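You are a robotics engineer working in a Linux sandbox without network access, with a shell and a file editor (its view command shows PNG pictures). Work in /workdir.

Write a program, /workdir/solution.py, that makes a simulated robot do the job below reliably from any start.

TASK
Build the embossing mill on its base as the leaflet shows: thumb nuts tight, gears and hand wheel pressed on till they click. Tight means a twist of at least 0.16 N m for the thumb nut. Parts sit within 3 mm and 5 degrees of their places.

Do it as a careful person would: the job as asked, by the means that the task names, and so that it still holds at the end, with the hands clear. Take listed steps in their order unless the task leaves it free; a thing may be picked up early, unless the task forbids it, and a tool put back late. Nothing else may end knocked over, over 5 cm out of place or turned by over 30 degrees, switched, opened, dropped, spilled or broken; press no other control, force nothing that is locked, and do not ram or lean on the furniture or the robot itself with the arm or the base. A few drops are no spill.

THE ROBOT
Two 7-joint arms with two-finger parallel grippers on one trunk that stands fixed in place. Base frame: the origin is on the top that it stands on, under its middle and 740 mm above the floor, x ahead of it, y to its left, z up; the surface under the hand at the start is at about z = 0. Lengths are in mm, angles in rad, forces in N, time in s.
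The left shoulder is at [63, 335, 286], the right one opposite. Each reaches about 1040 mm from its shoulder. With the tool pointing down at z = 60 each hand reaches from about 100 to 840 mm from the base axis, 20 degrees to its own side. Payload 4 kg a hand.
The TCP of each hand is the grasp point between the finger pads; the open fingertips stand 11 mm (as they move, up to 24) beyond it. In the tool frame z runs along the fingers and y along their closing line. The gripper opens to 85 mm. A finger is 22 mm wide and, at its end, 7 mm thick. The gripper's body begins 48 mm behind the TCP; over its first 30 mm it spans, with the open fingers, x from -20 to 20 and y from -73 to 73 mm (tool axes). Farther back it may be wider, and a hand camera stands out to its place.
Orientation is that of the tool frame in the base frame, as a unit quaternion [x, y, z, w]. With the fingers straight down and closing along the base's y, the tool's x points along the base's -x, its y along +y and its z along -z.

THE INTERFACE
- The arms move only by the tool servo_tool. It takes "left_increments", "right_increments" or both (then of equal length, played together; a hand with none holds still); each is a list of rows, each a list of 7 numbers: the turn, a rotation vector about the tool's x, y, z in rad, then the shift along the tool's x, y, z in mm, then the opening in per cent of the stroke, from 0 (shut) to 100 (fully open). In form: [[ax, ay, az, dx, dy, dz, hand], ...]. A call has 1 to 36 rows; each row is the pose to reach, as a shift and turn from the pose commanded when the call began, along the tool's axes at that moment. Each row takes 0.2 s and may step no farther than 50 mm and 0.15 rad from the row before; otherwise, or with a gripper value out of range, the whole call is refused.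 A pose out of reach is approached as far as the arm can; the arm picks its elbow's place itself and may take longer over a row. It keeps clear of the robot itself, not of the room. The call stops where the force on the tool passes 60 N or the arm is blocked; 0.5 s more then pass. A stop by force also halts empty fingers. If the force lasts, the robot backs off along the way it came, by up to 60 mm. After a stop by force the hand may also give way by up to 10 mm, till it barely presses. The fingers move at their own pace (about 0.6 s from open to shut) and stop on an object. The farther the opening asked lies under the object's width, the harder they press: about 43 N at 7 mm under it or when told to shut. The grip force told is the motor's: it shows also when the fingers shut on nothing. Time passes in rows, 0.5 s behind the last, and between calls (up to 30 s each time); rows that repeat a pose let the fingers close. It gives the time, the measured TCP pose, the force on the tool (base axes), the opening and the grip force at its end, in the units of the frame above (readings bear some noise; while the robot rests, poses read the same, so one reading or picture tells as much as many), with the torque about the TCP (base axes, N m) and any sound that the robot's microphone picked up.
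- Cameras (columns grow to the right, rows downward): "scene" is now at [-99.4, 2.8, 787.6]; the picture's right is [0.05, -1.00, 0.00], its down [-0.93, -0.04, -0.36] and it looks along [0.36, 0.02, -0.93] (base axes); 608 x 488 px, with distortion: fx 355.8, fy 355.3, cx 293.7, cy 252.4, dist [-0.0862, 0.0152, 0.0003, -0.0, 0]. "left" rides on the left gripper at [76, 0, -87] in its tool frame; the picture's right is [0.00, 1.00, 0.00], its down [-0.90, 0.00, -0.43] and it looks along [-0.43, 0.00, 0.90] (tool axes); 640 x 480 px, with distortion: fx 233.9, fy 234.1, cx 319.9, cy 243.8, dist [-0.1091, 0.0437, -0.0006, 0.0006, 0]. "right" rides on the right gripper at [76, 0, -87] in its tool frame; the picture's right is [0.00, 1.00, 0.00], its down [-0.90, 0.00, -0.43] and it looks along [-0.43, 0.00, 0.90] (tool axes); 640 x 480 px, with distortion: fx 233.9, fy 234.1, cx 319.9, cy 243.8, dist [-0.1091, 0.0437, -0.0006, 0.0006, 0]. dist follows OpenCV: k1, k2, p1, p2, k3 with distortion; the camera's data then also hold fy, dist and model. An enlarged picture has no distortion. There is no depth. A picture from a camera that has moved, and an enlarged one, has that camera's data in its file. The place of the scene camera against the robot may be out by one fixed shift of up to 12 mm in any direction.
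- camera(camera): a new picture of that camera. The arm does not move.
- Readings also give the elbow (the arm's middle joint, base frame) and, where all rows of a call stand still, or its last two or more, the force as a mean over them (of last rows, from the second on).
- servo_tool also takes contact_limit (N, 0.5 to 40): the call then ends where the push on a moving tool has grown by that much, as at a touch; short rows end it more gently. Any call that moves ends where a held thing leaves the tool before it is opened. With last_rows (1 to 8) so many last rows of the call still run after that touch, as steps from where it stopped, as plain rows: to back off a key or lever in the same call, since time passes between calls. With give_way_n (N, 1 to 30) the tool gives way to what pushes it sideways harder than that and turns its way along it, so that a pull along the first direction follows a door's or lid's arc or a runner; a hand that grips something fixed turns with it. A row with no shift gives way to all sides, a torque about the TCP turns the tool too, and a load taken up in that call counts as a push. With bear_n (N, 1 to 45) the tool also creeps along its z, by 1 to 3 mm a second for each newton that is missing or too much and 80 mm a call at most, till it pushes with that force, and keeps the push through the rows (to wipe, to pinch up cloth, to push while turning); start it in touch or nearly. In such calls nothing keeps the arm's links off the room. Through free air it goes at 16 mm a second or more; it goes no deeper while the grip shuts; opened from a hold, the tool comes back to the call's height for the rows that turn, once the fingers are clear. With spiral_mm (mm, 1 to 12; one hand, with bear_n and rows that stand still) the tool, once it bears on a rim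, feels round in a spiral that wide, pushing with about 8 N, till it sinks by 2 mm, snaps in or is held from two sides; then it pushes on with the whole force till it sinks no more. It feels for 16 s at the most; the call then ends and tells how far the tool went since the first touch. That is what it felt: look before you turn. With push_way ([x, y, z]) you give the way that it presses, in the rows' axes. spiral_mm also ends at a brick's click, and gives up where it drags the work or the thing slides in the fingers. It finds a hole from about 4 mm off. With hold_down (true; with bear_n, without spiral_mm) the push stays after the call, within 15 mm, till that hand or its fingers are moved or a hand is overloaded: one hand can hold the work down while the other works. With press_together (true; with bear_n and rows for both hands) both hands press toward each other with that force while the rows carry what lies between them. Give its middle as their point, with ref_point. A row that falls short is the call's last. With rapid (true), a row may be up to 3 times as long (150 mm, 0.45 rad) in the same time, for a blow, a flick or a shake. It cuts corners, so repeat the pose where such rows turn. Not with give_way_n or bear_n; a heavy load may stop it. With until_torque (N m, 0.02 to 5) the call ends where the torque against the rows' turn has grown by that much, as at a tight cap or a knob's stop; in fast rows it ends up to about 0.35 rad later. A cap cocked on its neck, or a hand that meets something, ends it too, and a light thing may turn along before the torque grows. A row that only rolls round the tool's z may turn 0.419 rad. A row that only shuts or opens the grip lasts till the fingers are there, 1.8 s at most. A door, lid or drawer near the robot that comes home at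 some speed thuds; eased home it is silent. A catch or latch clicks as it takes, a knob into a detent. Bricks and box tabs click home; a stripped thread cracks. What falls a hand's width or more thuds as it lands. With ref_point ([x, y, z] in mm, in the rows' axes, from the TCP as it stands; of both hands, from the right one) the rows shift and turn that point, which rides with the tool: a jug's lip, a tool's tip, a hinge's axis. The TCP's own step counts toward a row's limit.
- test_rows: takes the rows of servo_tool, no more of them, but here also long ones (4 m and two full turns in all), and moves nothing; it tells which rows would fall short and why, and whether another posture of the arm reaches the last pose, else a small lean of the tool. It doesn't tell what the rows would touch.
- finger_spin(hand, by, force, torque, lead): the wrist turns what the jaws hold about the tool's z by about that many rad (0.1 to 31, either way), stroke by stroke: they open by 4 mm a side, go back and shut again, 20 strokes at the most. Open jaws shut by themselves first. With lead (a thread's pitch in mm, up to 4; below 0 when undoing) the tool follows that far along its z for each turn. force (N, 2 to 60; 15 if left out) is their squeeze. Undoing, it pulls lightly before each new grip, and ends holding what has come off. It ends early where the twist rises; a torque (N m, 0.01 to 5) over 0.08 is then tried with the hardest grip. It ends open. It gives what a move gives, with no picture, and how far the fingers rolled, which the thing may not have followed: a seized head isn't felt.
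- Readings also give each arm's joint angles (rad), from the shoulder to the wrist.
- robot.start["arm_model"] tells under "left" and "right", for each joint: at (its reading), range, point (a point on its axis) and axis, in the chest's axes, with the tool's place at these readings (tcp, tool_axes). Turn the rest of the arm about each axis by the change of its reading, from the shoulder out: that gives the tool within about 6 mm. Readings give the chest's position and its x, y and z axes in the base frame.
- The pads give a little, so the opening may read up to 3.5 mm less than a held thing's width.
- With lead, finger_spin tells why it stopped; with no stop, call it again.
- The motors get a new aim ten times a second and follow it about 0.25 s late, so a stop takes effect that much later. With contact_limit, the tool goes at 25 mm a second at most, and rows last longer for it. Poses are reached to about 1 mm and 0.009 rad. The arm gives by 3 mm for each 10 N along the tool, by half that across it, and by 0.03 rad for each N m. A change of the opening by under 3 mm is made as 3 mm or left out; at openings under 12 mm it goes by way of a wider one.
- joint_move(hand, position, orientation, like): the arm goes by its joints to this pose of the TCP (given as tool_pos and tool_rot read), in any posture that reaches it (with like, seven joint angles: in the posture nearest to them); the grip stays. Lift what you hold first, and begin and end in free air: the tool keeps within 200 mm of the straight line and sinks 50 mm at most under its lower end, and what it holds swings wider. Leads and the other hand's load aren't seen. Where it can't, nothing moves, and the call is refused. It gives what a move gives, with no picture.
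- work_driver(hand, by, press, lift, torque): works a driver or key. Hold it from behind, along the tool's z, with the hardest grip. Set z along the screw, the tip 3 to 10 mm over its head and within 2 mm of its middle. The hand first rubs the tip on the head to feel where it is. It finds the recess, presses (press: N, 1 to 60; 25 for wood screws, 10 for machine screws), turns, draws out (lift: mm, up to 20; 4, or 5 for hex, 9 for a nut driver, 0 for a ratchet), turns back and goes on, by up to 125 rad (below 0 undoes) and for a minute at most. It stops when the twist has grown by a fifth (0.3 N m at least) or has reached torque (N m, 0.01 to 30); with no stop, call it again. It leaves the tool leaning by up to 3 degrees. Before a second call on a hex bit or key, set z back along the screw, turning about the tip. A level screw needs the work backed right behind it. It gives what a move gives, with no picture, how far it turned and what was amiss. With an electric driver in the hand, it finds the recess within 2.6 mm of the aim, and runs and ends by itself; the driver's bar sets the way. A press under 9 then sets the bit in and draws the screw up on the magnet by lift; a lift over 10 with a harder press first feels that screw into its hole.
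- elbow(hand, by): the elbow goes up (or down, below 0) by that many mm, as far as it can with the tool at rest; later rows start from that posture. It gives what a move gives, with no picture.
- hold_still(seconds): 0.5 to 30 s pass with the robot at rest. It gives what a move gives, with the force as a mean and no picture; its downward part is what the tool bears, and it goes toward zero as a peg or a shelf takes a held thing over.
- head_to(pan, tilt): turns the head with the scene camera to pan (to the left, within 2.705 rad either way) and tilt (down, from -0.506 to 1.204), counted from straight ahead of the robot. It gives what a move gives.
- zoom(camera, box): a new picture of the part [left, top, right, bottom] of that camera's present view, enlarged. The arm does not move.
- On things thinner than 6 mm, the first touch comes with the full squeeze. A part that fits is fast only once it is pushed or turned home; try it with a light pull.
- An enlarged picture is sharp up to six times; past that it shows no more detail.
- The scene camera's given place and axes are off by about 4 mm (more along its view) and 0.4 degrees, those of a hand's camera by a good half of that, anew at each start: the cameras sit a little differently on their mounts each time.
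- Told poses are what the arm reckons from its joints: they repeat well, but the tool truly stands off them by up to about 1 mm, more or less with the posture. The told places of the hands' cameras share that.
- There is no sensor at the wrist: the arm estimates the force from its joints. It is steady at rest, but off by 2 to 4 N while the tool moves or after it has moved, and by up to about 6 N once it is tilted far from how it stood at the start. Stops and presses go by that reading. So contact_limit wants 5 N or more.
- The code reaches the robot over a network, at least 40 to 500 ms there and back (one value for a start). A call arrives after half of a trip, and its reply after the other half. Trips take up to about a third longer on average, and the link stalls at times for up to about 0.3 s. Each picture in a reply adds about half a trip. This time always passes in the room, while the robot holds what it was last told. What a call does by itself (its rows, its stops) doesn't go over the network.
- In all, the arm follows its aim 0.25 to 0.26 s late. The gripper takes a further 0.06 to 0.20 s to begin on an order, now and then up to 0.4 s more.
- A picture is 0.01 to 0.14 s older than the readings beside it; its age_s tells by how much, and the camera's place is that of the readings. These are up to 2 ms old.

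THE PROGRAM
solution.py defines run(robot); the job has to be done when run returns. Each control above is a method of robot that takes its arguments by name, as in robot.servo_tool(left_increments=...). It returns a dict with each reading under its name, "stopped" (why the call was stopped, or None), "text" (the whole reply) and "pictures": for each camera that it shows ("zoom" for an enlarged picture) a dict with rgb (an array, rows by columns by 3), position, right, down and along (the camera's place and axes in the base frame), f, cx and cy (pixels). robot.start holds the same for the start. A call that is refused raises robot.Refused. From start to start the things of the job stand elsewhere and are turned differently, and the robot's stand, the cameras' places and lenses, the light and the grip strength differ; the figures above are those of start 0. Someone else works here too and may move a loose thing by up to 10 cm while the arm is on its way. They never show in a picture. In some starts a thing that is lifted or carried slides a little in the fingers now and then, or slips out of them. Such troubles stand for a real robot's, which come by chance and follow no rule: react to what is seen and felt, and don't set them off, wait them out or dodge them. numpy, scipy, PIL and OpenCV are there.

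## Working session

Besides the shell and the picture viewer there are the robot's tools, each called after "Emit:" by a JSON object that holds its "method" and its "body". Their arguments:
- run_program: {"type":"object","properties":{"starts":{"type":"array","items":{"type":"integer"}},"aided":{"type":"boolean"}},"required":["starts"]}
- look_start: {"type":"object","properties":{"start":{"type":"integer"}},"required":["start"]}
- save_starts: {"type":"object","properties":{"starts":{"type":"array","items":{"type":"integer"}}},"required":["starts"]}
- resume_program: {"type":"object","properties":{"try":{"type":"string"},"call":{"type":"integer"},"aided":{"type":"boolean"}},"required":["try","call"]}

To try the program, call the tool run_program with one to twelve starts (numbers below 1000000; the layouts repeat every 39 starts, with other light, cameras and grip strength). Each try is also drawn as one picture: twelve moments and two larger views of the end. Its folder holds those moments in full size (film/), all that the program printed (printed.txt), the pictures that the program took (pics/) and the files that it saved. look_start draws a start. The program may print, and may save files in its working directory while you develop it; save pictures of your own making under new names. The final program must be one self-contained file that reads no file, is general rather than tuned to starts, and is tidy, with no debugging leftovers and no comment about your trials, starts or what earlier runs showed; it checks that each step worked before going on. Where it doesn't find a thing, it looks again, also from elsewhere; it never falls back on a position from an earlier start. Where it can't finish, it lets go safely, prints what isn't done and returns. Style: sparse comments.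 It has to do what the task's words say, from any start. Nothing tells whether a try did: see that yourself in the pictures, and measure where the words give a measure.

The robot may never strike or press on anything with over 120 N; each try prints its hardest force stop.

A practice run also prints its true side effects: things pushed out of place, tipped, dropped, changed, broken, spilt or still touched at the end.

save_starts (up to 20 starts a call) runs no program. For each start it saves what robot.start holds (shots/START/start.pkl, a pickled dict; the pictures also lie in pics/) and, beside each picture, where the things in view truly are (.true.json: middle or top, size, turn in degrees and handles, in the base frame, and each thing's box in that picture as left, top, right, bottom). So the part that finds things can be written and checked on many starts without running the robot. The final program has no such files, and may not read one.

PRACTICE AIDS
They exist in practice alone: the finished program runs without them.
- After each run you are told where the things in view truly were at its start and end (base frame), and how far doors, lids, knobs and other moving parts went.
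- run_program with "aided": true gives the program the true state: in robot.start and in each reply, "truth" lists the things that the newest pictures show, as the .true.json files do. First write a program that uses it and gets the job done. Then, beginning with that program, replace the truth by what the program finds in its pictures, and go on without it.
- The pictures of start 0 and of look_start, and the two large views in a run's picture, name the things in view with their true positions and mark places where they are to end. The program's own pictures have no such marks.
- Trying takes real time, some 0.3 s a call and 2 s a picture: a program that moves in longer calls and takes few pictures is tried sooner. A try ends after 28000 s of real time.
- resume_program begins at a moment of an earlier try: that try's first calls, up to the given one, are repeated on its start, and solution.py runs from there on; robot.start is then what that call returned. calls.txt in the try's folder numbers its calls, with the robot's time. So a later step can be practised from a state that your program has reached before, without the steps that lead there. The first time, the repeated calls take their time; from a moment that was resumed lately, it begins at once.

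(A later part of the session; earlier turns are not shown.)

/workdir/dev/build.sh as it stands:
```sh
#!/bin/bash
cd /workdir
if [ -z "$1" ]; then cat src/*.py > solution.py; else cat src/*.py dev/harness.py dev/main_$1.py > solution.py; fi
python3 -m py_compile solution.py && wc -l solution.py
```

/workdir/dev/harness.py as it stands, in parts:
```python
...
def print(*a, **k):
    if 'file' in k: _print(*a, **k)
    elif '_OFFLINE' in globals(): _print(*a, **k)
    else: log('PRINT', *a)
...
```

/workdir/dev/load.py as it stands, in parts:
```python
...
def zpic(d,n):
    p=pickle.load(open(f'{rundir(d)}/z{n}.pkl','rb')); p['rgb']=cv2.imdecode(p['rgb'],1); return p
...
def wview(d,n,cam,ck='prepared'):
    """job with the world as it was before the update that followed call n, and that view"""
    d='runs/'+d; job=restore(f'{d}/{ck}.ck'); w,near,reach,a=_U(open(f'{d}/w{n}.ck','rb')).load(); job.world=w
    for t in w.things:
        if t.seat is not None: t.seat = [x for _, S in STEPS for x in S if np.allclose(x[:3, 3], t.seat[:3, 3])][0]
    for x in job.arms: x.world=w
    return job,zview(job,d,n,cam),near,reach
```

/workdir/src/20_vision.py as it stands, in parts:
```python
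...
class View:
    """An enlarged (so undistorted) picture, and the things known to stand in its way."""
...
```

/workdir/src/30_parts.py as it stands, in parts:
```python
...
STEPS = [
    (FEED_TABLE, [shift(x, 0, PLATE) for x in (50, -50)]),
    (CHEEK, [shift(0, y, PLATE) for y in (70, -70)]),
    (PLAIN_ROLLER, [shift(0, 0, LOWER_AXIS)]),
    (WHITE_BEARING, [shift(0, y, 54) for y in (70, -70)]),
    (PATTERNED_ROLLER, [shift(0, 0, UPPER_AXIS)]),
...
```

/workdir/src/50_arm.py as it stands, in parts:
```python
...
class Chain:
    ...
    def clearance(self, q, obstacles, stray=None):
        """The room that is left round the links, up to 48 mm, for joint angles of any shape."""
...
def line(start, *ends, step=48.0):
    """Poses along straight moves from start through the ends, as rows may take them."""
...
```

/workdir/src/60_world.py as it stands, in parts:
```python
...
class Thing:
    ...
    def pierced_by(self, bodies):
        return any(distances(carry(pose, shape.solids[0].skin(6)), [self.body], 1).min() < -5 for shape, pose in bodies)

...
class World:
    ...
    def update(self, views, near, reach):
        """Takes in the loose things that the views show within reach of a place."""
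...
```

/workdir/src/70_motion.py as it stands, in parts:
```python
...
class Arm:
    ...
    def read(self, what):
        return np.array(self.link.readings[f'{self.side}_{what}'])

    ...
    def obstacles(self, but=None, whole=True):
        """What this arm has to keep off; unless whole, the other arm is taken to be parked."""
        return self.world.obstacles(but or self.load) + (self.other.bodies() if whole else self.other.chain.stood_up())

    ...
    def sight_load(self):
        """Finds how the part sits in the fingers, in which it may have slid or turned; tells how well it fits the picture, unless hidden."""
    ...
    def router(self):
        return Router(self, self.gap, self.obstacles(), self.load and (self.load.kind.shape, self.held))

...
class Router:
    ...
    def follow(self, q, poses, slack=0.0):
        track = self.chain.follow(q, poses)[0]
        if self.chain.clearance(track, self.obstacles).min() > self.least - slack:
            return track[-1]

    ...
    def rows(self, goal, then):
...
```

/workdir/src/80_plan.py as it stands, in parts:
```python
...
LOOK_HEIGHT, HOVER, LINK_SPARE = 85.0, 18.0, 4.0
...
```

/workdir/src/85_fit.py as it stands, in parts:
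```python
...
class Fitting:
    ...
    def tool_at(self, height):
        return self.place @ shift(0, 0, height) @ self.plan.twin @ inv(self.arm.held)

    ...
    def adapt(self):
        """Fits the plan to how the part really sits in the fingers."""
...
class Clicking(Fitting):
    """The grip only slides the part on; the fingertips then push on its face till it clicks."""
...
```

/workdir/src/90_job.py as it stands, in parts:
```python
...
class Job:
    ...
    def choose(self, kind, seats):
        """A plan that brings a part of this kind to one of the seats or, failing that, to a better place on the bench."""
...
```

```bash
cd /workdir; cat dev/main_steps.py; ls runs/037_start137/*.ck | tr '\n' ' '; cat > dev/t137.py <<'EOF'
exec(open('/workdir/dev/load.py').read())
d='037_start137'
job,v,near,reach=wview(d,579,'right','p20')
w=job.world; arm=job.arms[1]; job.arms[0].parked=True; arm.parked=False
job.fresh=w.update([v],near,reach)
kind,seats=STEPS[-1]
plan,seat=job.choose(kind,seats)
arm.load,arm.held,arm.opening=plan.thing,inv(plan.grasp.pose),45
f=Clicking(plan,seat)
for n in (583,586):
    p=zpic('runs/'+d,n); job.link.readings.update(p['readings'])
    arm.camera.view=lambda pts,bl,c: View(p,arm.camera.correction,bl)
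    arm.sight_load(); f.adapt()
over,down=f.tool_at(kind.entry+HOVER),f.tool_at(f.plan.release)
tr=arm.chain.follow(arm.q,line(arm.tool,over,down))[0]; print(arm.chain.clearance(tr,arm.obstacles(),0), arm.router().follow(arm.q,line(arm.tool,over,down),7))
R=arm.router(); rows=R.rows(over,[down])
tr=arm.chain.follow(arm.q,rows)[0,1:]
cl=arm.chain.clearance(tr,R.obstacles)
for i,T in enumerate(rows): print(i+1,T[:3,3].round(),tr[i],cl[i].round())
EOF
OMP_NUM_THREADS=1 python3 dev/t137.py 2>&1 | cut -c1-220
```

```text
def run(robot):
    _ROBOT[0] = robot
    cfg = eval(open('/workdir/dev/cfg.txt').read())
    try:
        if cfg.get('from'): job = restore('/workdir/runs/' + cfg['from'] + '.ck')
        else:
            job = Job(robot); job.prepare(); save(job, 'prepared')
            log('mill', pv(job.world.mill), 'bench', job.world.bench.ravel(), 'corr', [pv(c.correction) for c in (job.arms[0].camera, job.arms[1].camera, job.head)])
        if not cfg.get('from'): log('===== 0 way'); _CMD.update(cfg=cfg, step=0, drops=0); job.make_way(); save(job, 'p0')
        n = 0
        for kind, seats in STEPS:
            for k in range(len(seats)):
                n += 1
                if n > cfg.get('upto', 20): return
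                if n in cfg.get('skip', ()) or len(job.open_seats(seats)) < len(seats) - k: continue
                log('=====', n, kind.name); _CMD.update(cap=_N[0] + cfg.get('cap', 220), tcap=min(time.time() + cfg.get('tcap', 1500), _T0 + cfg.get('total', 7200)), step=n, cfg=cfg, drops=0)
                log('RESULT', job.fit(kind, job.open_seats(seats))); save(job, f'p{n}')
        job.clear_hands(); log('DONE'); _print('DONE', _T0, time.time())
    except Exception:
        log(traceback.format_exc()); _print('EXC', traceback.format_exc()[-150:], _T0, time.time())
runs/037_start137/p0.ck runs/037_start137/p1.ck runs/037_start137/p10.ck runs/037_start137/p11.ck runs/037_start137/p12.ck runs/037_start137/p13.ck runs/037_start137/p14.ck runs/037_start137/p15.ck runs/037_start137/p16.ck runs/037_start137/p17.ck runs/037_start137/p18.ck runs/037_start137/p19.ck runs/037_start137/p2.ck runs/037_start137/p3.ck runs/037_start137/p4.ck runs/037_start137/p5.ck runs/037_start137/p6.ck runs/037_start137/p7.ck runs/037_start137/p8.ck runs/037_start137/p9.ck runs/037_start137/prepared.ck runs/037_start137/t110.ck runs/037_start137/t155.ck runs/037_start137/t164.ck runs/037_start137/t182.ck runs/037_start137/t575.ck runs/037_start137/w103.ck runs/037_start137/w113.ck runs/037_start137/w142.ck runs/037_start137/w148.ck runs/037_start137/w157.ck runs/037_start137/w175.ck runs/037_start137/w185.ck runs/037_start137/w204.ck runs/037_start137/w218.ck runs/037_start137/w235.ck runs/037_start137/w252.ck runs/037_start137/w266.ck runs/037_start137/w284.ck runs/037_start137/w300.ck runs/037_start137/w325.ck runs/037_start137/w345.ck runs/037_start137/w364.ck runs/037_start137/w384.ck runs/037_start137/w422.ck runs/037_start137/w441.ck runs/037_start137/w467.ck runs/037_start137/w47.ck runs/037_start137/w499.ck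 runs/037_start137/w51.ck runs/037_start137/w535.ck runs/037_start137/w568.ck runs/037_start137/w579.ck runs/037_start137/w66.ck runs/037_start137/w93.ck Traceback (most recent call last):
  File "/workdir/dev/t137.py", line 3, in <module>
    job,v,near,reach=wview(d,579,'right','p20')
                     ~~~~~^^^^^^^^^^^^^^^^^^^^^
  File "<string>", line 38, in wview
  File "<string>", line 54, in restore
FileNotFoundError: [Errno 2] No such file or directory: 'runs/037_start137/p20.ck'
```

```bash
cd /workdir; sed -i "s/'p20'/'p19'/" dev/t137.py; OMP_NUM_THREADS=1 python3 dev/t137.py 2>&1 | cut -c1-220
```

```text
[522 0s r2] update 1  [('hand wheel', 288.5, -16.5, 29.0, -5, 'r1t91', 1.51)]
[522 0s r3] choose ('hand wheel', 'right', 2.12, 'grasp', array([   6.73,    6.73,   14.23,   42.4 , -102.37,   30.38]), 'tilt', 22, 'open', 72, 'rel', 0.0, array([  0., -95.,  54.])) (1.6s)
[522 0s r3] sight_load 0.82 moved [0.54 1.22 1.86] [-0.16 -0.01  0.14] at [9.1  1.33 9.12]
[522 0s r5] sight_load 0.79 moved [ 0.95 -0.2  -0.72] [-6.51 29.26  4.23] at [10.05  1.14  8.4 ]
[ 48.    48.    36.83 -30.77 -89.11 -52.06] None
1 [299. -35. 108.] [ 0.55  0.39 -0.17  2.25 -0.57  0.34 -1.74] 48.0
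2 [299. -35. 150.] [ 0.62  0.28 -0.07  2.2  -0.49  0.5  -1.85] 48.0
3 [280. -49. 137.] [ 0.48  0.32 -0.14  2.24 -0.62  0.55 -1.65] 48.0
4 [266. -53. 132.] [ 0.33  0.36 -0.22  2.27 -0.76  0.58 -1.44] 48.0
5 [261. -50. 133.] [ 0.2   0.41 -0.29  2.31 -0.91  0.6  -1.22] 48.0
6 [267. -45. 138.] [ 0.07  0.45 -0.36  2.34 -1.07  0.61 -1.  ] 48.0
7 [280. -41. 144.] [-0.04  0.49 -0.42  2.37 -1.23  0.61 -0.78] 48.0
8 [301. -41. 150.] [-0.14  0.53 -0.46  2.4  -1.4   0.62 -0.56] 48.0
9 [301. -41. 108.] [-0.13  0.69 -0.46  2.42 -1.61  0.55 -0.26] 48.0
10 [301. -41.  67.] [-0.1   0.84 -0.43  2.42 -1.81  0.55  0.03] 48.0
```

```bash
cd /workdir; echo "dict(drop=0, cap=300, tcap=3000, total=9000, upto=10, **{'from':'037_start147/p9'})" > dev/cfg.txt; dev/build.sh steps
```

```text
2464 solution.py
```

Emit:
{"method": "resume_program", "body": {"try": "037_start147", "call": 243}}

```text
start 147: the program ran to its end; ended at 651 s after 53 calls; force stops 0; side effects: none; picture: runs/038_start147/film.png
truly, at the start (base frame, mm): side cheek middle [291.0, -80.0, 20.0], turned -84.0 degrees; side cheek middle [288.0, 233.0, 20.0], turned 154.0 degrees; white bearing middle [357.0, 127.0, 20.0], turned -89.0 degrees; white bearing middle [100.0, 185.0, 20.0], turned -154.0 degrees; black bearing middle [173.0, -180.0, 9.0], turned -13.0 degrees; black bearing middle [351.0, 7.0, 9.0], turned 98.0 degrees; pressure pad middle [246.0, 56.0, 4.0], turned 1.0 degrees; pressure pad middle [452.0, 184.0, 4.0], turned 145.0 degrees; feed table middle [464.0, 62.0, 28.0], turned -78.0 degrees; feed table middle [652.0, 142.0, 28.0], turned 77.0 degrees; plain roller middle [430.0, -201.0, 22.0], turned -179.0 degrees; patterned roller middle [502.0, -197.0, 22.0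], turned 179.0 degrees; top bridge middle [436.0, -464.0, 16.0], turned 1.0 degrees; thumb nut middle [193.0, -459.0, 9.0], turned 30.0 degrees; thumb nut middle [302.0, -504.0, 9.0], turned -82.0 degrees; thumb nut middle [253.0, -314.0, 9.0], turned 1.0 degrees
truly, at the end (base frame, mm): side cheek middle [298.0, -120.0, 34.0], turned -90.0 degrees; side cheek middle [297.0, -261.0, 34.0], turned 90.0 degrees; white bearing middle [298.0, -120.0, 74.0], turned -90.0 degrees; white bearing middle [298.0, -261.0, 74.0], turned -90.0 degrees; black bearing middle [298.0, -260.0, 103.0], turned 90.0 degrees; black bearing middle [298.0, -120.0, 103.0], turned 90.0 degrees; pressure pad middle [246.0, 56.0, 4.0], turned 1.0 degrees; pressure pad middle [452.0, 184.0, 4.0], turned 145.0 degrees; feed table middle [248.0, -190.0, 42.0], turned -90.0 degrees; feed table middle [348.0, -190.0, 42.0], turned 90.0 degrees; plain roller middle [298.0, -204.0, 54.0], turned 180.0 degrees; patterned roller middle [298.0, -195.0, 93.0], turned 180.0 degrees; top bridge middle [436.0, -464.0, 16.0], turned 1.0 degrees; thumb nut middle [193.0, -459.0, 9.0], turned 30.0 degrees; thumb nut middle [302.0, -504.0, 9.0], turned -82.0 degrees; thumb nut middle [253.0, -314.0, 9.0], turned 1.0 degrees
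```

```bash
cd /workdir; dev/l 038_start147 243 300 230; grep 'text:' runs/038_start147/log.txt | head -5 | cut -c1-600
```

```text
243 ===== 10 black bearing
243 choose None (6.8s)
244 sv right 1 {'cl': 40} [296.7, -120.3, 194.6] gap 85.2 F [-0.3, -1.1, 0.3]  
245 sv right 11 {} [199.0, -184.9, 232.7] gap 85.2 F [1.5, -1.1, 1.2]  
246 update 10 [('thumb nut', 252.7, -313.7, 9.0, 0, 'r0t0', 1.6), ('black bearing', 199.5, -185.6, 8.8, 91, 'r0t0', 1.59), ('hand wheel', 351.0, -341.5, 20.1, 34, 'r0t0', 1.56), ('thumb nut', 268.7, -386.0, 8.9, 0, 'r0t0', 0.95)]
248 sv right 3 {} [244.4, -185.1, 232.5] gap 85.2 F [-0.5, -0.6, -0.2]  
250 sv right 4 {} [176.4, -145.3, 233.3] gap 85.2 F [1.1, -0.2, 0.0]  
252 sv right 4 {} [176.6, -223.5, 232.1] gap 85.2 F [-1.7, -0.8, 0.2]  
253 trace black bearing 4 [(199.4, -185.6, 8.4, 'r0t0', 1.7)] (20s)
253 choose None (6.8s)
253 PRINT SHOVE [ 199.38 -185.6 8.44]
254 sv right 11 {} [479.6, -215.5, 571.3] gap 85.2 F [-0.5, -0.2, 0.8]  
255 sv right 8 {} [524.2, -328.6, 795.3] gap 85.2 F [-0.4, 0.2, -0.9]  
256 sv left 1 {'cl': 40} [525.8, 328.9, 794.9] gap 0.0 F [0.7, 0.7, 1.9]  
257 sv left 9 {} [583.0, 45.1, 546.5] gap 0.0 F [1.7, 0.7, 1.6]  
258 sv left 8 {} [423.1, -163.5, 321.4] gap 0.0 F [1.3, 1.7, 1.8]  
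259 sv left 9 {} [192.9, -215.4, 135.2] gap 0.0 F [1.5, 1.2, 1.4]  
260 sv left 3 {'cl': 9} [193.3, -215.6, 45.9] gap 0.0 F [0.3, 1.0, 2.2]  
261 sv left 3 {'bear_n': 7, 'push_way': ([-0., -0., 1.])} [193.2, -215.0, 41.4] gap 0.0 F [0.7, 2.3, 1.9]  
261 pressed 4.5 moment [-0.21 0.01 -0.05]
262 sv left 20 {'bear_n': 7, 'push_way': ([0., 0., 1.])} [108.4, -132.7, 41.6] gap 0.0 F [1.4, -1.7, 8.3]  
263 sv left 4 {} [108.2, -130.6, 132.2] gap 0.0 F [1.4, 1.3, 0.2]  
264 sv left 1 {'cl': 40} [108.2, -130.4, 131.3] gap 84.8 F [1.4, 1.3, 0.2]  
265 sv left 5 {} [113.7, -103.1, 230.7] gap 84.8 F [1.8, 1.0, -0.3]  
266 update 10 [('black bearing', 115.1, -102.9, 8.8, 90, 'r0t0', 1.68), ('pressure pad', 245.7, 56.0, 3.9, 91, 'r0t0', 1.62)]
268 sv left 3 {} [159.3, -103.4, 230.7] gap 84.8 F [0.3, 1.5, 0.7]  
270 sv left 4 {} [91.4, -63.4, 230.3] gap 85.2 F [1.4, 0.5, 0.8]  
272 sv left 4 {} [91.1, -142.6, 230.7] gap 85.2 F [1.3, 3.0, 0.7]  
273 trace black bearing 4 [(115.2, -102.8, 9.1, 'r0t1', 1.67)] (13s)
273 choose ('black bearing', 'left', 3.36, 'grasp', ([ -0.01, 0. , 31.58, -0. , 179.99, -0. ]), 'tilt', 1, 'open', (36.0), 'rel', 9.9, ([ 0., -70., 94.])) (0.3s)
274 sv left 1 {'cl': 40} [91.0, -142.4, 230.7] gap 36.5 F [1.3, 3.1, 0.6]  
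275 sv left 4 {} [89.8, -131.7, 186.1] gap 36.5 F [0.8, 0.6, 0.9]  
276 sv left 4 {} [96.4, -118.6, 150.4] gap 36.5 F [0.4, 1.2, 0.9]  
277 sv left 3 {} [106.2, -108.9, 128.6] gap 36.5 F [-0.3, 1.1, 0.6]  
278 sv left 4 {} [115.2, -103.6, 116.9] gap 36.5 F [-0.2, 1.1, -0.8]  
279 update 10 [('black bearing', 115.1, -102.1, 9.0, 91, 'r0t0', 1.76)]
279 choose ('black bearing', 'left', 3.17, 'grasp', ([ -0.01, 0. , 31.58, 0. , 179.97, -0. ]), 'tilt', 0, 'open', (36.0), 'rel', 9.9, ([ 0., -70., 94.])) (0.3s)
280 sv left 2 {} [115.2, -101.4, 48.4] gap 36.5 F [0.2, 1.5, 0.2]  
281 sv left 1 {'cl': 9} [114.8, -102.5, 32.5] gap 36.5 F [0.8, 1.7, 0.6]  
282 sv left 1 {'cl': 40} [114.9, -102.4, 32.7] gap 20.0 F [0.8, 1.8, 0.9]  
283 sight_load 0.78 moved [-0.48 0.56 1.64] [ 0.01 -1. -0.04] at [-0.48 0.56 24.22]
284 sv left 3 {} [128.3, -121.6, 127.6] gap 20.0 F [1.0, 1.8, -0.4]  
285 sv left 3 {} [169.0, -173.2, 152.9] gap 20.0 F [0.2, 2.0, -0.2]  
286 sv left 4 {} [228.3, -224.8, 194.1] gap 20.0 F [-0.2, 2.3, -0.2]  
287 sv left 6 {} [297.1, -260.2, 222.9] gap 20.0 F [0.4, 1.2, -0.6]  
288 sv left 3 {} [297.8, -259.3, 194.7] gap 20.0 F [1.2, 0.6, 0.8]  
289 sight_load 0.86 moved [-0.89 -0.08 -0.69] [-0.07 0.92 0.1 ] at [-1.38 0.47 23.53]
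290 sight_seat (([ 0.57, -0.01, 1.06, -0.13, -0.06, 0.03]), 'part', ([-0.96, 0.14, 67.02, -0.17, -0.96, 0.13])) (1.4s)
291 sv left 3 {} [299.1, -259.6, 183.2] gap 20.0 F [0.7, 1.1, 0.8]  
292 sv left 8 {'cl': 8} [299.1, -260.0, 160.8] gap 20.0 F [0.7, 3.7, 5.4]  
293 sv left 3 {'bear_n': 9, 'push_way': ([-0., -0., 1.]), 'spiral_mm': 3} [297.1, -259.7, 133.3] gap 20.0 F [0.5, 1.5, 0.9]  STOP stopped in row 3 (left hand): it sank and bears again, or is held from two sides 
293 pressed 27.5 moment [-0.18 0. 0.01]
293 advance (True, (30.0, 32.5, 4, 8), 'part', ([-0.11, -0.45, 5.63, -0.74, -3.72, 0.35])) (19.0s)
293 advance (True, ((10.262684827412356), 14.5, 45, 15), 'part', ([-0.11, -0.45, 5.63, -0.74, -3.72, 0.35])) (0.0s)
294 sv left 1 {'cl': 40} [297.1, -259.7, 133.3] gap 27.2 F [0.9, 1.4, 0.6]  
295 sv left 3 {} [297.0, -259.1, 195.5] gap 27.2 F [0.5, 0.4, 0.4]  
296 offset ('black bearing', 0.88, ([-0.73, -0.47, -1.27, 0.11, 0.25, 0.07])) (1.0s)
296 RESULT True
296 CKPT p10 call 296
[261 579s r663]    text: left joints allow a turn about the tool's z of: [1.92, -5.411]
[262 584s r672]    text: left joints allow a turn about the tool's z of: [2.269, -4.189]
[293 648s r775]    text: left joints allow a turn about the tool's z of: [4.712, -2.269] | the left tool went since the first touch: [-2.4, 0.5, -27.3] | stopped in row 3 (left hand): it sank and bears again, or is held from two sides; the commanded pose is now the measured one
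```

```bash
cd /workdir; echo "dict(drop=0.09, cap=500, tcap=2500, total=9000)" > dev/cfg.txt; dev/build.sh steps; mkdir -p bak/src_039; cp src/*.py bak/src_039/
```

```text
2464 solution.py
```

Emit:
{"method": "run_program", "body": {"starts": [156,157,158,160,161,162,163,165,166,167,170,173]}}

```text
start 156: the program ran to its end; ended at 1654 s after 820 calls; force stops 0; side effects: none; picture: runs/039_start156/film.png
truly, at the start (base frame, mm): side cheek middle [375.0, -274.0, 20.0], turned -43.0 degrees; side cheek middle [155.0, 246.0, 20.0], turned 115.0 degrees; white bearing middle [68.0, -146.0, 20.0], turned 89.0 degrees; white bearing middle [-133.0, 101.0, 20.0], turned 152.0 degrees; black bearing middle [47.0, 138.0, 9.0], turned -31.0 degrees; black bearing middle [-68.0, -124.0, 9.0], turned -124.0 degrees; pressure pad middle [133.0, -14.0, 4.0], turned 80.0 degrees; pressure pad middle [-77.0, 157.0, 4.0], turned 51.0 degrees; feed table middle [244.0, 367.0, 28.0], turned 92.0 degrees; feed table middle [241.0, 96.0, 28.0], turned 118.0 degrees; plain roller middle [387.0, -80.0, 22.0], turned -121.0 degrees; patterned roller middle [422.0, -17.0, 22.0], turned -122.0 degrees; top bridge middle [553.0, -221.0, 16.0], turned 42.0 degrees; thumb nut middle [285.0, -370.0, 9.0], turned 45.0 degrees; thumb nut middle [167.0, -171.0, 9.0], turned 89.0 degrees; thumb nut middle [233.0, -258.0, 9.0], turned -68.0 degrees
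truly, at the end (base frame, mm): side cheek middle [225.0, -86.0, 34.0], turned -45.0 degrees; side cheek middle [324.0, -185.0, 34.0], turned 136.0 degrees; white bearing middle [224.0, -86.0, 74.0], turned 135.0 degrees; white bearing middle [324.0, -185.0, 74.0], turned 135.0 degrees; black bearing middle [47.0, 138.0, 9.0], turned -31.0 degrees; black bearing middle [-68.0, -124.0, 9.0], turned -124.0 degrees; pressure pad middle [133.0, -14.0, 4.0], turned 80.0 degrees; pressure pad middle [-77.0, 157.0, 4.0], turned 51.0 degrees; feed table middle [239.0, -172.0, 42.0], turned 135.0 degrees; feed table middle [310.0, -100.0, 42.0], turned 135.0 degrees; plain roller middle [285.0, -146.0, 54.0], turned -135.0 degrees; patterned roller middle [277.0, -139.0, 93.0], turned -135.0 degrees; top bridge middle [553.0, -221.0, 16.0], turned 42.0 degrees; thumb nut middle [285.0, -370.0, 9.0], turned 45.0 degrees; thumb nut middle [167.0, -171.0, 9.0], turned 89.0 degrees; thumb nut middle [233.0, -258.0, 9.0], turned -68.0 degrees
EXC ): raise RuntimeError('CAP')
                                                                             ^^^^^^^^^^^^^^^^^^^^^^^^^
RuntimeError: CAP
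 1798946929.987049 1798950577.4548202

start 157: the program ran to its end; ended at 1864 s after 628 calls; force stops 0; side effects: none; picture: runs/039_start157/film.png
truly, at the start (base frame, mm): side cheek middle [401.0, 342.0, 20.0], turned 137.0 degrees; side cheek middle [454.0, 460.0, 20.0], turned -28.0 degrees; white bearing middle [295.0, 595.0, 20.0], turned 116.0 degrees; white bearing middle [362.0, 451.0, 20.0], turned 90.0 degrees; black bearing middle [206.0, 206.0, 9.0], turned 156.0 degrees; black bearing middle [566.0, 452.0, 9.0], turned 140.0 degrees; pressure pad middle [246.0, 362.0, 4.0], turned 9.0 degrees; pressure pad middle [156.0, 466.0, 4.0], turned 93.0 degrees; feed table middle [490.0, 330.0, 28.0], turned -89.0 degrees; feed table middle [565.0, 573.0, 28.0], turned 122.0 degrees; plain roller middle [416.0, 124.0, 22.0], turned 178.0 degrees; patterned roller middle [488.0, 125.0, 22.0], turned 177.0 degrees; top bridge middle [410.0, -250.0, 16.0], turned 110.0 degrees; thumb nut middle [261.0, 241.0, 9.0], turned -91.0 degrees; thumb nut middle [227.0, -9.0, 9.0], turned 135.0 degrees; thumb nut middle [424.0, -48.0, 9.0], turned -177.0 degrees
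truly, at the end (base frame, mm): side cheek middle [298.0, 40.0, 34.0], turned 90.0 degrees; side cheek middle [298.0, 181.0, 34.0], turned -90.0 degrees; white bearing middle [298.0, 41.0, 74.0], turned 90.0 degrees; white bearing middle [298.0, 181.0, 74.0], turned 90.0 degrees; black bearing middle [298.0, 41.0, 103.0], turned 90.0 degrees; black bearing middle [298.0, 181.0, 103.0], turned 90.0 degrees; pressure pad middle [297.0, 180.0, 115.0], turned 90.0 degrees; pressure pad middle [298.0, 40.0, 115.0], turned 90.0 degrees; feed table middle [248.0, 110.0, 42.0], turned -90.0 degrees; feed table middle [349.0, 109.0, 42.0], turned 90.0 degrees; plain roller middle [298.0, 97.0, 54.0], turned -180.0 degrees; patterned roller middle [298.0, 106.0, 93.0], turned -179.0 degrees; top bridge middle [298.0, 110.0, 135.0], turned 90.0 degrees; thumb nut middle [268.0, 180.0, 137.0], turned -88.0 degrees; thumb nut middle [328.0, 180.0, 137.0], turned 141.0 degrees; thumb nut middle [328.0, 40.0, 137.0], turned -172.0 degrees
DONE 1798946957.1289492 1798951336.806537

start 158: the program ran to its end; ended at 1830 s after 569 calls; force stops 0; side effects: none; picture: runs/039_start158/film.png
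truly, at the start (base frame, mm): side cheek middle [448.0, 270.0, 20.0], turned -179.0 degrees; side cheek middle [267.0, -37.0, 20.0], turned 106.0 degrees; white bearing middle [193.0, 249.0, 20.0], turned -45.0 degrees; white bearing middle [100.0, 140.0, 20.0], turned -43.0 degrees; black bearing middle [114.0, 30.0, 9.0], turned 2.0 degrees; black bearing middle [224.0, 39.0, 9.0], turned -56.0 degrees; pressure pad middle [304.0, 239.0, 4.0], turned 68.0 degrees; pressure pad middle [223.0, 144.0, 4.0], turned -50.0 degrees; feed table middle [500.0, 50.0, 28.0], turned -89.0 degrees; feed table middle [390.0, -2.0, 28.0], turned 179.0 degrees; plain roller middle [415.0, -223.0, 22.0], turned -165.0 degrees; patterned roller middle [485.0, -202.0, 22.0], turned -167.0 degrees; top bridge middle [555.0, -557.0, 16.0], turned 135.0 degrees; thumb nut middle [243.0, -306.0, 9.0], turned -1.0 degrees; thumb nut middle [264.0, -360.0, 9.0], turned -170.0 degrees; thumb nut middle [326.0, -351.0, 9.0], turned 17.0 degrees
truly, at the end (base frame, mm): side cheek middle [298.0, -260.0, 34.0], turned 90.0 degrees; side cheek middle [298.0, -119.0, 34.0], turned 90.0 degrees; white bearing middle [298.0, -260.0, 74.0], turned -90.0 degrees; white bearing middle [298.0, -119.0, 74.0], turned -90.0 degrees; black bearing middle [298.0, -259.0, 103.0], turned -90.0 degrees; black bearing middle [298.0, -119.0, 103.0], turned -90.0 degrees; pressure pad middle [297.0, -119.0, 115.0], turned 90.0 degrees; pressure pad middle [297.0, -260.0, 115.0], turned -90.0 degrees; feed table middle [248.0, -190.0, 42.0], turned 90.0 degrees; feed table middle [348.0, -190.0, 42.0], turned 90.0 degrees; plain roller middle [298.0, -203.0, 54.0], turned -180.0 degrees; patterned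 roller middle [298.0, -194.0, 93.0], turned -179.0 degrees; top bridge middle [298.0, -190.0, 135.0], turned 90.0 degrees; thumb nut middle [328.0, -260.0, 137.0], turned -1.0 degrees; thumb nut middle [268.0, -260.0, 137.0], turned -166.0 degrees; thumb nut middle [268.0, -120.0, 137.0], turned 18.0 degrees
DONE 1798946924.7776103 1798951434.1656682

start 160: the program ran to its end; ended at 3210 s after 1065 calls; force stops 0; side effects: none; picture: runs/039_start160/film.png
truly, at the start (base frame, mm): side cheek middle [290.0, 300.0, 20.0], turned -158.0 degrees; side cheek middle [408.0, 500.0, 20.0], turned -50.0 degrees; white bearing middle [41.0, 155.0, 20.0], turned 81.0 degrees; white bearing middle [397.0, 437.0, 20.0], turned 88.0 degrees; black bearing middle [553.0, 434.0, 9.0], turned -18.0 degrees; black bearing middle [200.0, 384.0, 9.0], turned 60.0 degrees; pressure pad middle [433.0, 366.0, 4.0], turned 63.0 degrees; pressure pad middle [134.0, 219.0, 4.0], turned -61.0 degrees; feed table middle [492.0, 182.0, 28.0], turned -83.0 degrees; feed table middle [312.0, 162.0, 28.0], turned -90.0 degrees; plain roller middle [425.0, 1.0, 22.0], turned -179.0 degrees; patterned roller middle [497.0, 5.0, 22.0], turned 179.0 degrees; top bridge middle [493.0, -342.0, 16.0], turned -7.0 degrees; thumb nut middle [476.0, -148.0, 9.0], turned -82.0 degrees; thumb nut middle [478.0, -448.0, 9.0], turned 120.0 degrees; thumb nut middle [365.0, -167.0, 9.0], turned 175.0 degrees
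truly, at the end (base frame, mm): side cheek middle [298.0, 81.0, 34.0], turned -90.0 degrees; side cheek middle [299.0, -60.0, 34.0], turned -90.0 degrees; white bearing middle [299.0, -60.0, 74.0], turned 90.0 degrees; white bearing middle [298.0, 81.0, 74.0], turned 90.0 degrees; black bearing middle [298.0, 81.0, 103.0], turned -90.0 degrees; black bearing middle [298.0, -60.0, 103.0], turned 90.0 degrees; pressure pad middle [298.0, 81.0, 115.0], turned 90.0 degrees; pressure pad middle [298.0, -60.0, 115.0], turned -90.0 degrees; feed table middle [248.0, 10.0, 42.0], turned -90.0 degrees; feed table middle [348.0, 10.0, 42.0], turned -89.0 degrees; plain roller middle [299.0, -3.0, 54.0], turned -180.0 degrees; patterned roller middle [298.0, 6.0, 93.0], turned -180.0 degrees; top bridge middle [299.0, 10.0, 135.0], turned -90.0 degrees; thumb nut middle [328.0, -60.0, 137.0], turned -78.0 degrees; thumb nut middle [268.0, 80.0, 137.0], turned 122.0 degrees; thumb nut middle [268.0, -60.0, 137.0], turned 92.0 degrees
DONE 1798946882.202655 1798955177.4282255

start 161: the program ran to its end; ended at 1895 s after 613 calls; force stops 0; side effects: none; picture: runs/039_start161/film.png
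truly, at the start (base frame, mm): side cheek middle [156.0, 52.0, 20.0], turned 3.0 degrees; side cheek middle [98.0, 198.0, 20.0], turned 22.0 degrees; white bearing middle [133.0, -70.0, 20.0], turned -9.0 degrees; white bearing middle [380.0, 299.0, 20.0], turned 78.0 degrees; black bearing middle [564.0, 339.0, 9.0], turned -76.0 degrees; black bearing middle [206.0, 152.0, 9.0], turned -34.0 degrees; pressure pad middle [214.0, 298.0, 4.0], turned -124.0 degrees; pressure pad middle [491.0, 175.0, 4.0], turned 58.0 degrees; feed table middle [326.0, 419.0, 28.0], turned 139.0 degrees; feed table middle [366.0, 190.0, 28.0], turned -14.0 degrees; plain roller middle [359.0, -114.0, 22.0], turned 179.0 degrees; patterned roller middle [431.0, -113.0, 22.0], turned 177.0 degrees; top bridge middle [453.0, -444.0, 16.0], turned 102.0 degrees; thumb nut middle [376.0, -255.0, 9.0], turned 78.0 degrees; thumb nut middle [223.0, -262.0, 9.0], turned 90.0 degrees; thumb nut middle [354.0, -493.0, 9.0], turned 140.0 degrees
truly, at the end (base frame, mm): side cheek middle [248.0, 31.0, 34.0], turned 90.0 degrees; side cheek middle [247.0, -110.0, 34.0], turned 90.0 degrees; white bearing middle [247.0, -110.0, 74.0], turned -90.0 degrees; white bearing middle [248.0, 31.0, 74.0], turned 90.0 degrees; black bearing middle [248.0, 31.0, 103.0], turned -90.0 degrees; black bearing middle [247.0, -110.0, 103.0], turned -90.0 degrees; pressure pad middle [249.0, 30.0, 115.0], turned -90.0 degrees; pressure pad middle [247.0, -109.0, 115.0], turned 90.0 degrees; feed table middle [298.0, -40.0, 42.0], turned 90.0 degrees; feed table middle [198.0, -40.0, 42.0], turned 90.0 degrees; plain roller middle [248.0, -53.0, 54.0], turned 180.0 degrees; patterned roller middle [248.0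, -44.0, 93.0], turned -180.0 degrees; top bridge middle [249.0, -39.0, 135.0], turned 90.0 degrees; thumb nut middle [278.0, 30.0, 137.0], turned 79.0 degrees; thumb nut middle [278.0, -110.0, 137.0], turned 50.0 degrees; thumb nut middle [218.0, 30.0, 137.0], turned 140.0 degrees
DONE 1798946878.7151399 1798951540.5147996

start 162: the program ran to its end; ended at 2051 s after 642 calls; force stops 0; side effects: none; picture: runs/039_start162/film.png
truly, at the start (base frame, mm): side cheek middle [166.0, -199.0, 20.0], turned 118.0 degrees; side cheek middle [610.0, 118.0, 20.0], turned 175.0 degrees; white bearing middle [95.0, -34.0, 20.0], turned -13.0 degrees; white bearing middle [205.0, -2.0, 20.0], turned 71.0 degrees; black bearing middle [158.0, 146.0, 9.0], turned -160.0 degrees; black bearing middle [433.0, 76.0, 9.0], turned -70.0 degrees; pressure pad middle [523.0, 111.0, 4.0], turned 27.0 degrees; pressure pad middle [327.0, 15.0, 4.0], turned -5.0 degrees; feed table middle [510.0, -22.0, 28.0], turned -88.0 degrees; feed table middle [553.0, 247.0, 28.0], turned -162.0 degrees; plain roller middle [437.0, -205.0, 22.0], turned -175.0 degrees; patterned roller middle [509.0, -196.0, 22.0], turned -177.0 degrees; top bridge middle [496.0, -603.0, 16.0], turned 2.0 degrees; thumb nut middle [465.0, -407.0, 9.0], turned -117.0 degrees; thumb nut middle [316.0, -464.0, 9.0], turned 79.0 degrees; thumb nut middle [448.0, -354.0, 9.0], turned -138.0 degrees
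truly, at the end (base frame, mm): side cheek middle [298.0, -119.0, 34.0], turned 90.0 degrees; side cheek middle [298.0, -260.0, 34.0], turned 91.0 degrees; white bearing middle [299.0, -260.0, 74.0], turned -90.0 degrees; white bearing middle [298.0, -119.0, 74.0], turned 90.0 degrees; black bearing middle [298.0, -259.0, 103.0], turned 90.0 degrees; black bearing middle [298.0, -119.0, 103.0], turned -90.0 degrees; pressure pad middle [297.0, -119.0, 115.0], turned 90.0 degrees; pressure pad middle [297.0, -259.0, 115.0], turned -90.0 degrees; feed table middle [348.0, -190.0, 42.0], turned -90.0 degrees; feed table middle [248.0, -189.0, 42.0], turned -90.0 degrees; plain roller middle [298.0, -203.0, 54.0], turned 0.0 degrees; patterned roller middle [299.0, -194.0, 93.0], turned -179.0 degrees; top bridge middle [298.0, -190.0, 135.0], turned 90.0 degrees; thumb nut middle [328.0, -260.0, 137.0], turned -116.0 degrees; thumb nut middle [268.0, -120.0, 137.0], turned 78.0 degrees; thumb nut middle [328.0, -120.0, 137.0], turned -137.0 degrees
DONE 1798946971.8565536 1798951734.1098654

start 163: the program ran to its end; ended at 1908 s after 632 calls; force stops 0; side effects: none; picture: runs/039_start163/film.png
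truly, at the start (base frame, mm): side cheek middle [117.0, 52.0, 20.0], turned 82.0 degrees; side cheek middle [86.0, -131.0, 20.0], turned 39.0 degrees; white bearing middle [167.0, 226.0, 20.0], turned -6.0 degrees; white bearing middle [387.0, 133.0, 20.0], turned -87.0 degrees; black bearing middle [197.0, -83.0, 9.0], turned 108.0 degrees; black bearing middle [336.0, 6.0, 9.0], turned -44.0 degrees; pressure pad middle [546.0, 99.0, 4.0], turned 104.0 degrees; pressure pad middle [417.0, 42.0, 4.0], turned 151.0 degrees; feed table middle [401.0, 256.0, 28.0], turned 125.0 degrees; feed table middle [595.0, 197.0, 28.0], turned -103.0 degrees; plain roller middle [421.0, -178.0, 22.0], turned -163.0 degrees; patterned roller middle [489.0, -153.0, 22.0], turned -164.0 degrees; top bridge middle [475.0, -439.0, 16.0], turned -93.0 degrees; thumb nut middle [390.0, -639.0, 9.0], turned 6.0 degrees; thumb nut middle [178.0, -258.0, 9.0], turned -171.0 degrees; thumb nut middle [294.0, -487.0, 9.0], turned -147.0 degrees
truly, at the end (base frame, mm): side cheek middle [298.0, -260.0, 34.0], turned 90.0 degrees; side cheek middle [298.0, -119.0, 34.0], turned 90.0 degrees; white bearing middle [298.0, -260.0, 74.0], turned 90.0 degrees; white bearing middle [299.0, -119.0, 74.0], turned -90.0 degrees; black bearing middle [298.0, -260.0, 103.0], turned 90.0 degrees; black bearing middle [299.0, -119.0, 103.0], turned -90.0 degrees; pressure pad middle [298.0, -120.0, 115.0], turned 90.0 degrees; pressure pad middle [298.0, -259.0, 115.0], turned 90.0 degrees; feed table middle [248.0, -190.0, 42.0], turned -90.0 degrees; feed table middle [347.0, -190.0, 42.0], turned -90.0 degrees; plain roller middle [298.0, -203.0, 54.0], turned 180.0 degrees; patterned roller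 middle [298.0, -194.0, 93.0], turned -180.0 degrees; top bridge middle [298.0, -190.0, 135.0], turned -90.0 degrees; thumb nut middle [328.0, -120.0, 137.0], turned 7.0 degrees; thumb nut middle [328.0, -260.0, 137.0], turned -168.0 degrees; thumb nut middle [268.0, -120.0, 137.0], turned -147.0 degrees
DONE 1798946914.8454556 1798951819.3762157

start 165: the program ran to its end; ended at 2037 s after 756 calls; force stops 0; side effects: none; picture: runs/039_start165/film.png
truly, at the start (base frame, mm): side cheek middle [208.0, 72.0, 20.0], turned -86.0 degrees; side cheek middle [174.0, -9.0, 20.0], turned -23.0 degrees; white bearing middle [401.0, 123.0, 20.0], turned -80.0 degrees; white bearing middle [269.0, 222.0, 20.0], turned -76.0 degrees; black bearing middle [417.0, 432.0, 9.0], turned -98.0 degrees; black bearing middle [397.0, 358.0, 9.0], turned -122.0 degrees; pressure pad middle [452.0, 68.0, 4.0], turned -87.0 degrees; pressure pad middle [225.0, 281.0, 4.0], turned -102.0 degrees; feed table middle [644.0, 229.0, 28.0], turned 90.0 degrees; feed table middle [403.0, 242.0, 28.0], turned 119.0 degrees; plain roller middle [437.0, -104.0, 22.0], turned -175.0 degrees; patterned roller middle [509.0, -95.0, 22.0], turned -177.0 degrees; top bridge middle [165.0, -560.0, 16.0], turned 0.0 degrees; thumb nut middle [342.0, -334.0, 9.0], turned 35.0 degrees; thumb nut middle [284.0, -360.0, 9.0], turned -177.0 degrees; thumb nut middle [512.0, -495.0, 9.0], turned -155.0 degrees
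truly, at the end (base frame, mm): side cheek middle [298.0, -160.0, 34.0], turned -90.0 degrees; side cheek middle [298.0, -19.0, 34.0], turned -90.0 degrees; white bearing middle [299.0, -19.0, 74.0], turned -90.0 degrees; white bearing middle [298.0, -160.0, 74.0], turned -90.0 degrees; black bearing middle [298.0, -159.0, 103.0], turned -90.0 degrees; black bearing middle [299.0, -19.0, 103.0], turned -90.0 degrees; pressure pad middle [298.0, -19.0, 115.0], turned -90.0 degrees; pressure pad middle [298.0, -159.0, 115.0], turned -90.0 degrees; feed table middle [248.0, -90.0, 42.0], turned 90.0 degrees; feed table middle [348.0, -90.0, 42.0], turned 91.0 degrees; plain roller middle [298.0, -103.0, 54.0], turned -180.0 degrees; patterned roller middle [298.0, -94.0, 93.0], turned -179.0 degrees; top bridge middle [298.0, -89.0, 135.0], turned 90.0 degrees; thumb nut middle [328.0, -20.0, 137.0], turned 33.0 degrees; thumb nut middle [328.0, -160.0, 137.0], turned 75.0 degrees; thumb nut middle [268.0, -160.0, 137.0], turned -105.0 degrees
DONE 1798946967.3491395 1798952004.0526233

start 166: the program ran to its end; ended at 2060 s after 766 calls; force stops 0; side effects: none; picture: runs/039_start166/film.png
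truly, at the start (base frame, mm): side cheek middle [245.0, -62.0, 20.0], turned 20.0 degrees; side cheek middle [427.0, 595.0, 20.0], turned -98.0 degrees; white bearing middle [195.0, 544.0, 20.0], turned -94.0 degrees; white bearing middle [171.0, 216.0, 20.0], turned 97.0 degrees; black bearing middle [252.0, 296.0, 9.0], turned -31.0 degrees; black bearing middle [361.0, 280.0, 9.0], turned 48.0 degrees; pressure pad middle [226.0, 404.0, 4.0], turned 65.0 degrees; pressure pad middle [349.0, 421.0, 4.0], turned 135.0 degrees; feed table middle [488.0, 318.0, 28.0], turned -86.0 degrees; feed table middle [601.0, 450.0, 28.0], turned -38.0 degrees; plain roller middle [415.0, 76.0, 22.0], turned -164.0 degrees; patterned roller middle [484.0, 98.0, 22.0], turned -166.0 degrees; top bridge middle [429.0, -223.0, 16.0], turned -122.0 degrees; thumb nut middle [93.0, -233.0, 9.0], turned -144.0 degrees; thumb nut middle [146.0, 111.0, 9.0], turned -58.0 degrees; thumb nut middle [514.0, -32.0, 9.0], turned -146.0 degrees
truly, at the end (base frame, mm): side cheek middle [298.0, 40.0, 34.0], turned 90.0 degrees; side cheek middle [298.0, 181.0, 34.0], turned 90.0 degrees; white bearing middle [298.0, 181.0, 74.0], turned -90.0 degrees; white bearing middle [299.0, 40.0, 74.0], turned 90.0 degrees; black bearing middle [299.0, 41.0, 103.0], turned -90.0 degrees; black bearing middle [298.0, 181.0, 103.0], turned 90.0 degrees; pressure pad middle [298.0, 40.0, 115.0], turned 90.0 degrees; pressure pad middle [298.0, 180.0, 115.0], turned 90.0 degrees; feed table middle [348.0, 111.0, 42.0], turned -91.0 degrees; feed table middle [248.0, 110.0, 42.0], turned -91.0 degrees; plain roller middle [298.0, 97.0, 54.0], turned -179.0 degrees; patterned roller middle [298.0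, 106.0, 93.0], turned -179.0 degrees; top bridge middle [298.0, 110.0, 135.0], turned -90.0 degrees; thumb nut middle [268.0, 40.0, 137.0], turned -141.0 degrees; thumb nut middle [268.0, 180.0, 137.0], turned -57.0 degrees; thumb nut middle [328.0, 180.0, 137.0], turned -144.0 degrees
DONE 1798946879.1954386 1798951877.2471817

start 167: the program ran to its end; ended at 1720 s after 584 calls; force stops 0; side effects: none; picture: runs/039_start167/film.png
truly, at the start (base frame, mm): side cheek middle [440.0, 222.0, 20.0], turned 88.0 degrees; side cheek middle [329.0, 270.0, 20.0], turned -57.0 degrees; white bearing middle [159.0, 214.0, 20.0], turned -44.0 degrees; white bearing middle [540.0, 506.0, 20.0], turned 72.0 degrees; black bearing middle [225.0, -20.0, 9.0], turned 110.0 degrees; black bearing middle [188.0, 504.0, 9.0], turned 111.0 degrees; pressure pad middle [277.0, 490.0, 4.0], turned -1.0 degrees; pressure pad middle [370.0, 401.0, 4.0], turned -164.0 degrees; feed table middle [472.0, 339.0, 28.0], turned -92.0 degrees; feed table middle [642.0, 433.0, 28.0], turned -3.0 degrees; plain roller middle [420.0, 84.0, 22.0], turned 179.0 degrees; patterned roller middle [492.0, 86.0, 22.0], turned 177.0 degrees; top bridge middle [443.0, -171.0, 16.0], turned -59.0 degrees; thumb nut middle [295.0, -82.0, 9.0], turned -112.0 degrees; thumb nut middle [184.0, -182.0, 9.0], turned 76.0 degrees; thumb nut middle [323.0, -7.0, 9.0], turned 72.0 degrees
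truly, at the end (base frame, mm): side cheek middle [298.0, 40.0, 34.0], turned 90.0 degrees; side cheek middle [298.0, 181.0, 34.0], turned -90.0 degrees; white bearing middle [298.0, 41.0, 74.0], turned -90.0 degrees; white bearing middle [298.0, 181.0, 74.0], turned 90.0 degrees; black bearing middle [298.0, 40.0, 103.0], turned 90.0 degrees; black bearing middle [297.0, 181.0, 103.0], turned 90.0 degrees; pressure pad middle [298.0, 41.0, 115.0], turned -90.0 degrees; pressure pad middle [298.0, 180.0, 115.0], turned -90.0 degrees; feed table middle [348.0, 111.0, 42.0], turned -90.0 degrees; feed table middle [248.0, 110.0, 42.0], turned -90.0 degrees; plain roller middle [298.0, 97.0, 54.0], turned 180.0 degrees; patterned roller middle [298.0, 106.0, 93.0], turned -179.0 degrees; top bridge middle [298.0, 109.0, 135.0], turned -90.0 degrees; thumb nut middle [268.0, 180.0, 137.0], turned -130.0 degrees; thumb nut middle [328.0, 180.0, 137.0], turned 78.0 degrees; thumb nut middle [268.0, 40.0, 137.0], turned 73.0 degrees
DONE 1798946974.453839 1798951419.5853484

start 170: the program ran to its end; ended at 2679 s after 937 calls; force stops 0; side effects: none; picture: runs/039_start170/film.png
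truly, at the start (base frame, mm): side cheek middle [183.0, 54.0, 20.0], turned -147.0 degrees; side cheek middle [120.0, 141.0, 20.0], turned -174.0 degrees; white bearing middle [303.0, 339.0, 20.0], turned 6.0 degrees; white bearing middle [389.0, 446.0, 20.0], turned -147.0 degrees; black bearing middle [294.0, 470.0, 9.0], turned 161.0 degrees; black bearing middle [166.0, 334.0, 9.0], turned 40.0 degrees; pressure pad middle [617.0, 405.0, 4.0], turned -132.0 degrees; pressure pad middle [508.0, 438.0, 4.0], turned 12.0 degrees; feed table middle [452.0, 280.0, 28.0], turned -54.0 degrees; feed table middle [282.0, 624.0, 28.0], turned 74.0 degrees; plain roller middle [418.0, 91.0, 22.0], turned -176.0 degrees; patterned roller middle [490.0, 99.0, 22.0], turned -178.0 degrees; top bridge middle [473.0, -146.0, 16.0], turned 82.0 degrees; thumb nut middle [271.0, -65.0, 9.0], turned 44.0 degrees; thumb nut middle [253.0, -259.0, 9.0], turned -128.0 degrees; thumb nut middle [345.0, -270.0, 9.0], turned -87.0 degrees
truly, at the end (base frame, mm): side cheek middle [298.0, 181.0, 34.0], turned 90.0 degrees; side cheek middle [298.0, 40.0, 34.0], turned -90.0 degrees; white bearing middle [298.0, 40.0, 74.0], turned -90.0 degrees; white bearing middle [298.0, 181.0, 74.0], turned -90.0 degrees; black bearing middle [298.0, 181.0, 103.0], turned 90.0 degrees; black bearing middle [298.0, 40.0, 103.0], turned 90.0 degrees; pressure pad middle [298.0, 40.0, 115.0], turned -90.0 degrees; pressure pad middle [299.0, 180.0, 115.0], turned 91.0 degrees; feed table middle [348.0, 110.0, 42.0], turned -90.0 degrees; feed table middle [248.0, 110.0, 42.0], turned 90.0 degrees; plain roller middle [298.0, 97.0, 54.0], turned 180.0 degrees; patterned roller middle [297.0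, 106.0, 93.0], turned -180.0 degrees; top bridge middle [298.0, 110.0, 135.0], turned 90.0 degrees; thumb nut middle [328.0, 180.0, 137.0], turned 46.0 degrees; thumb nut middle [328.0, 40.0, 137.0], turned -128.0 degrees; thumb nut middle [268.0, 180.0, 137.0], turned -86.0 degrees
DONE 1798946924.1381905 1798953406.0235665

start 173: the program ran to its end; ended at 2496 s after 873 calls; force stops 0; side effects: none; picture: runs/039_start173/film.png
truly, at the start (base frame, mm): side cheek middle [197.0, -59.0, 20.0], turned 6.0 degrees; side cheek middle [149.0, 90.0, 20.0], turned -100.0 degrees; white bearing middle [188.0, 453.0, 20.0], turned 83.0 degrees; white bearing middle [412.0, 471.0, 20.0], turned 25.0 degrees; black bearing middle [315.0, 201.0, 9.0], turned 28.0 degrees; black bearing middle [385.0, 168.0, 9.0], turned -2.0 degrees; pressure pad middle [292.0, 342.0, 4.0], turned -51.0 degrees; pressure pad middle [238.0, 182.0, 4.0], turned 166.0 degrees; feed table middle [553.0, 436.0, 28.0], turned 24.0 degrees; feed table middle [408.0, 352.0, 28.0], turned 6.0 degrees; plain roller middle [432.0, 1.0, 22.0], turned -173.0 degrees; patterned roller middle [504.0, 13.0, 22.0], turned -174.0 degrees; top bridge middle [527.0, -367.0, 16.0], turned 40.0 degrees; thumb nut middle [198.0, -161.0, 9.0], turned 80.0 degrees; thumb nut middle [380.0, -264.0, 9.0], turned -35.0 degrees; thumb nut middle [307.0, -155.0, 9.0], turned -67.0 degrees
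truly, at the end (base frame, mm): 
DONE 1798946882.0026197 1798952650.7880545
```

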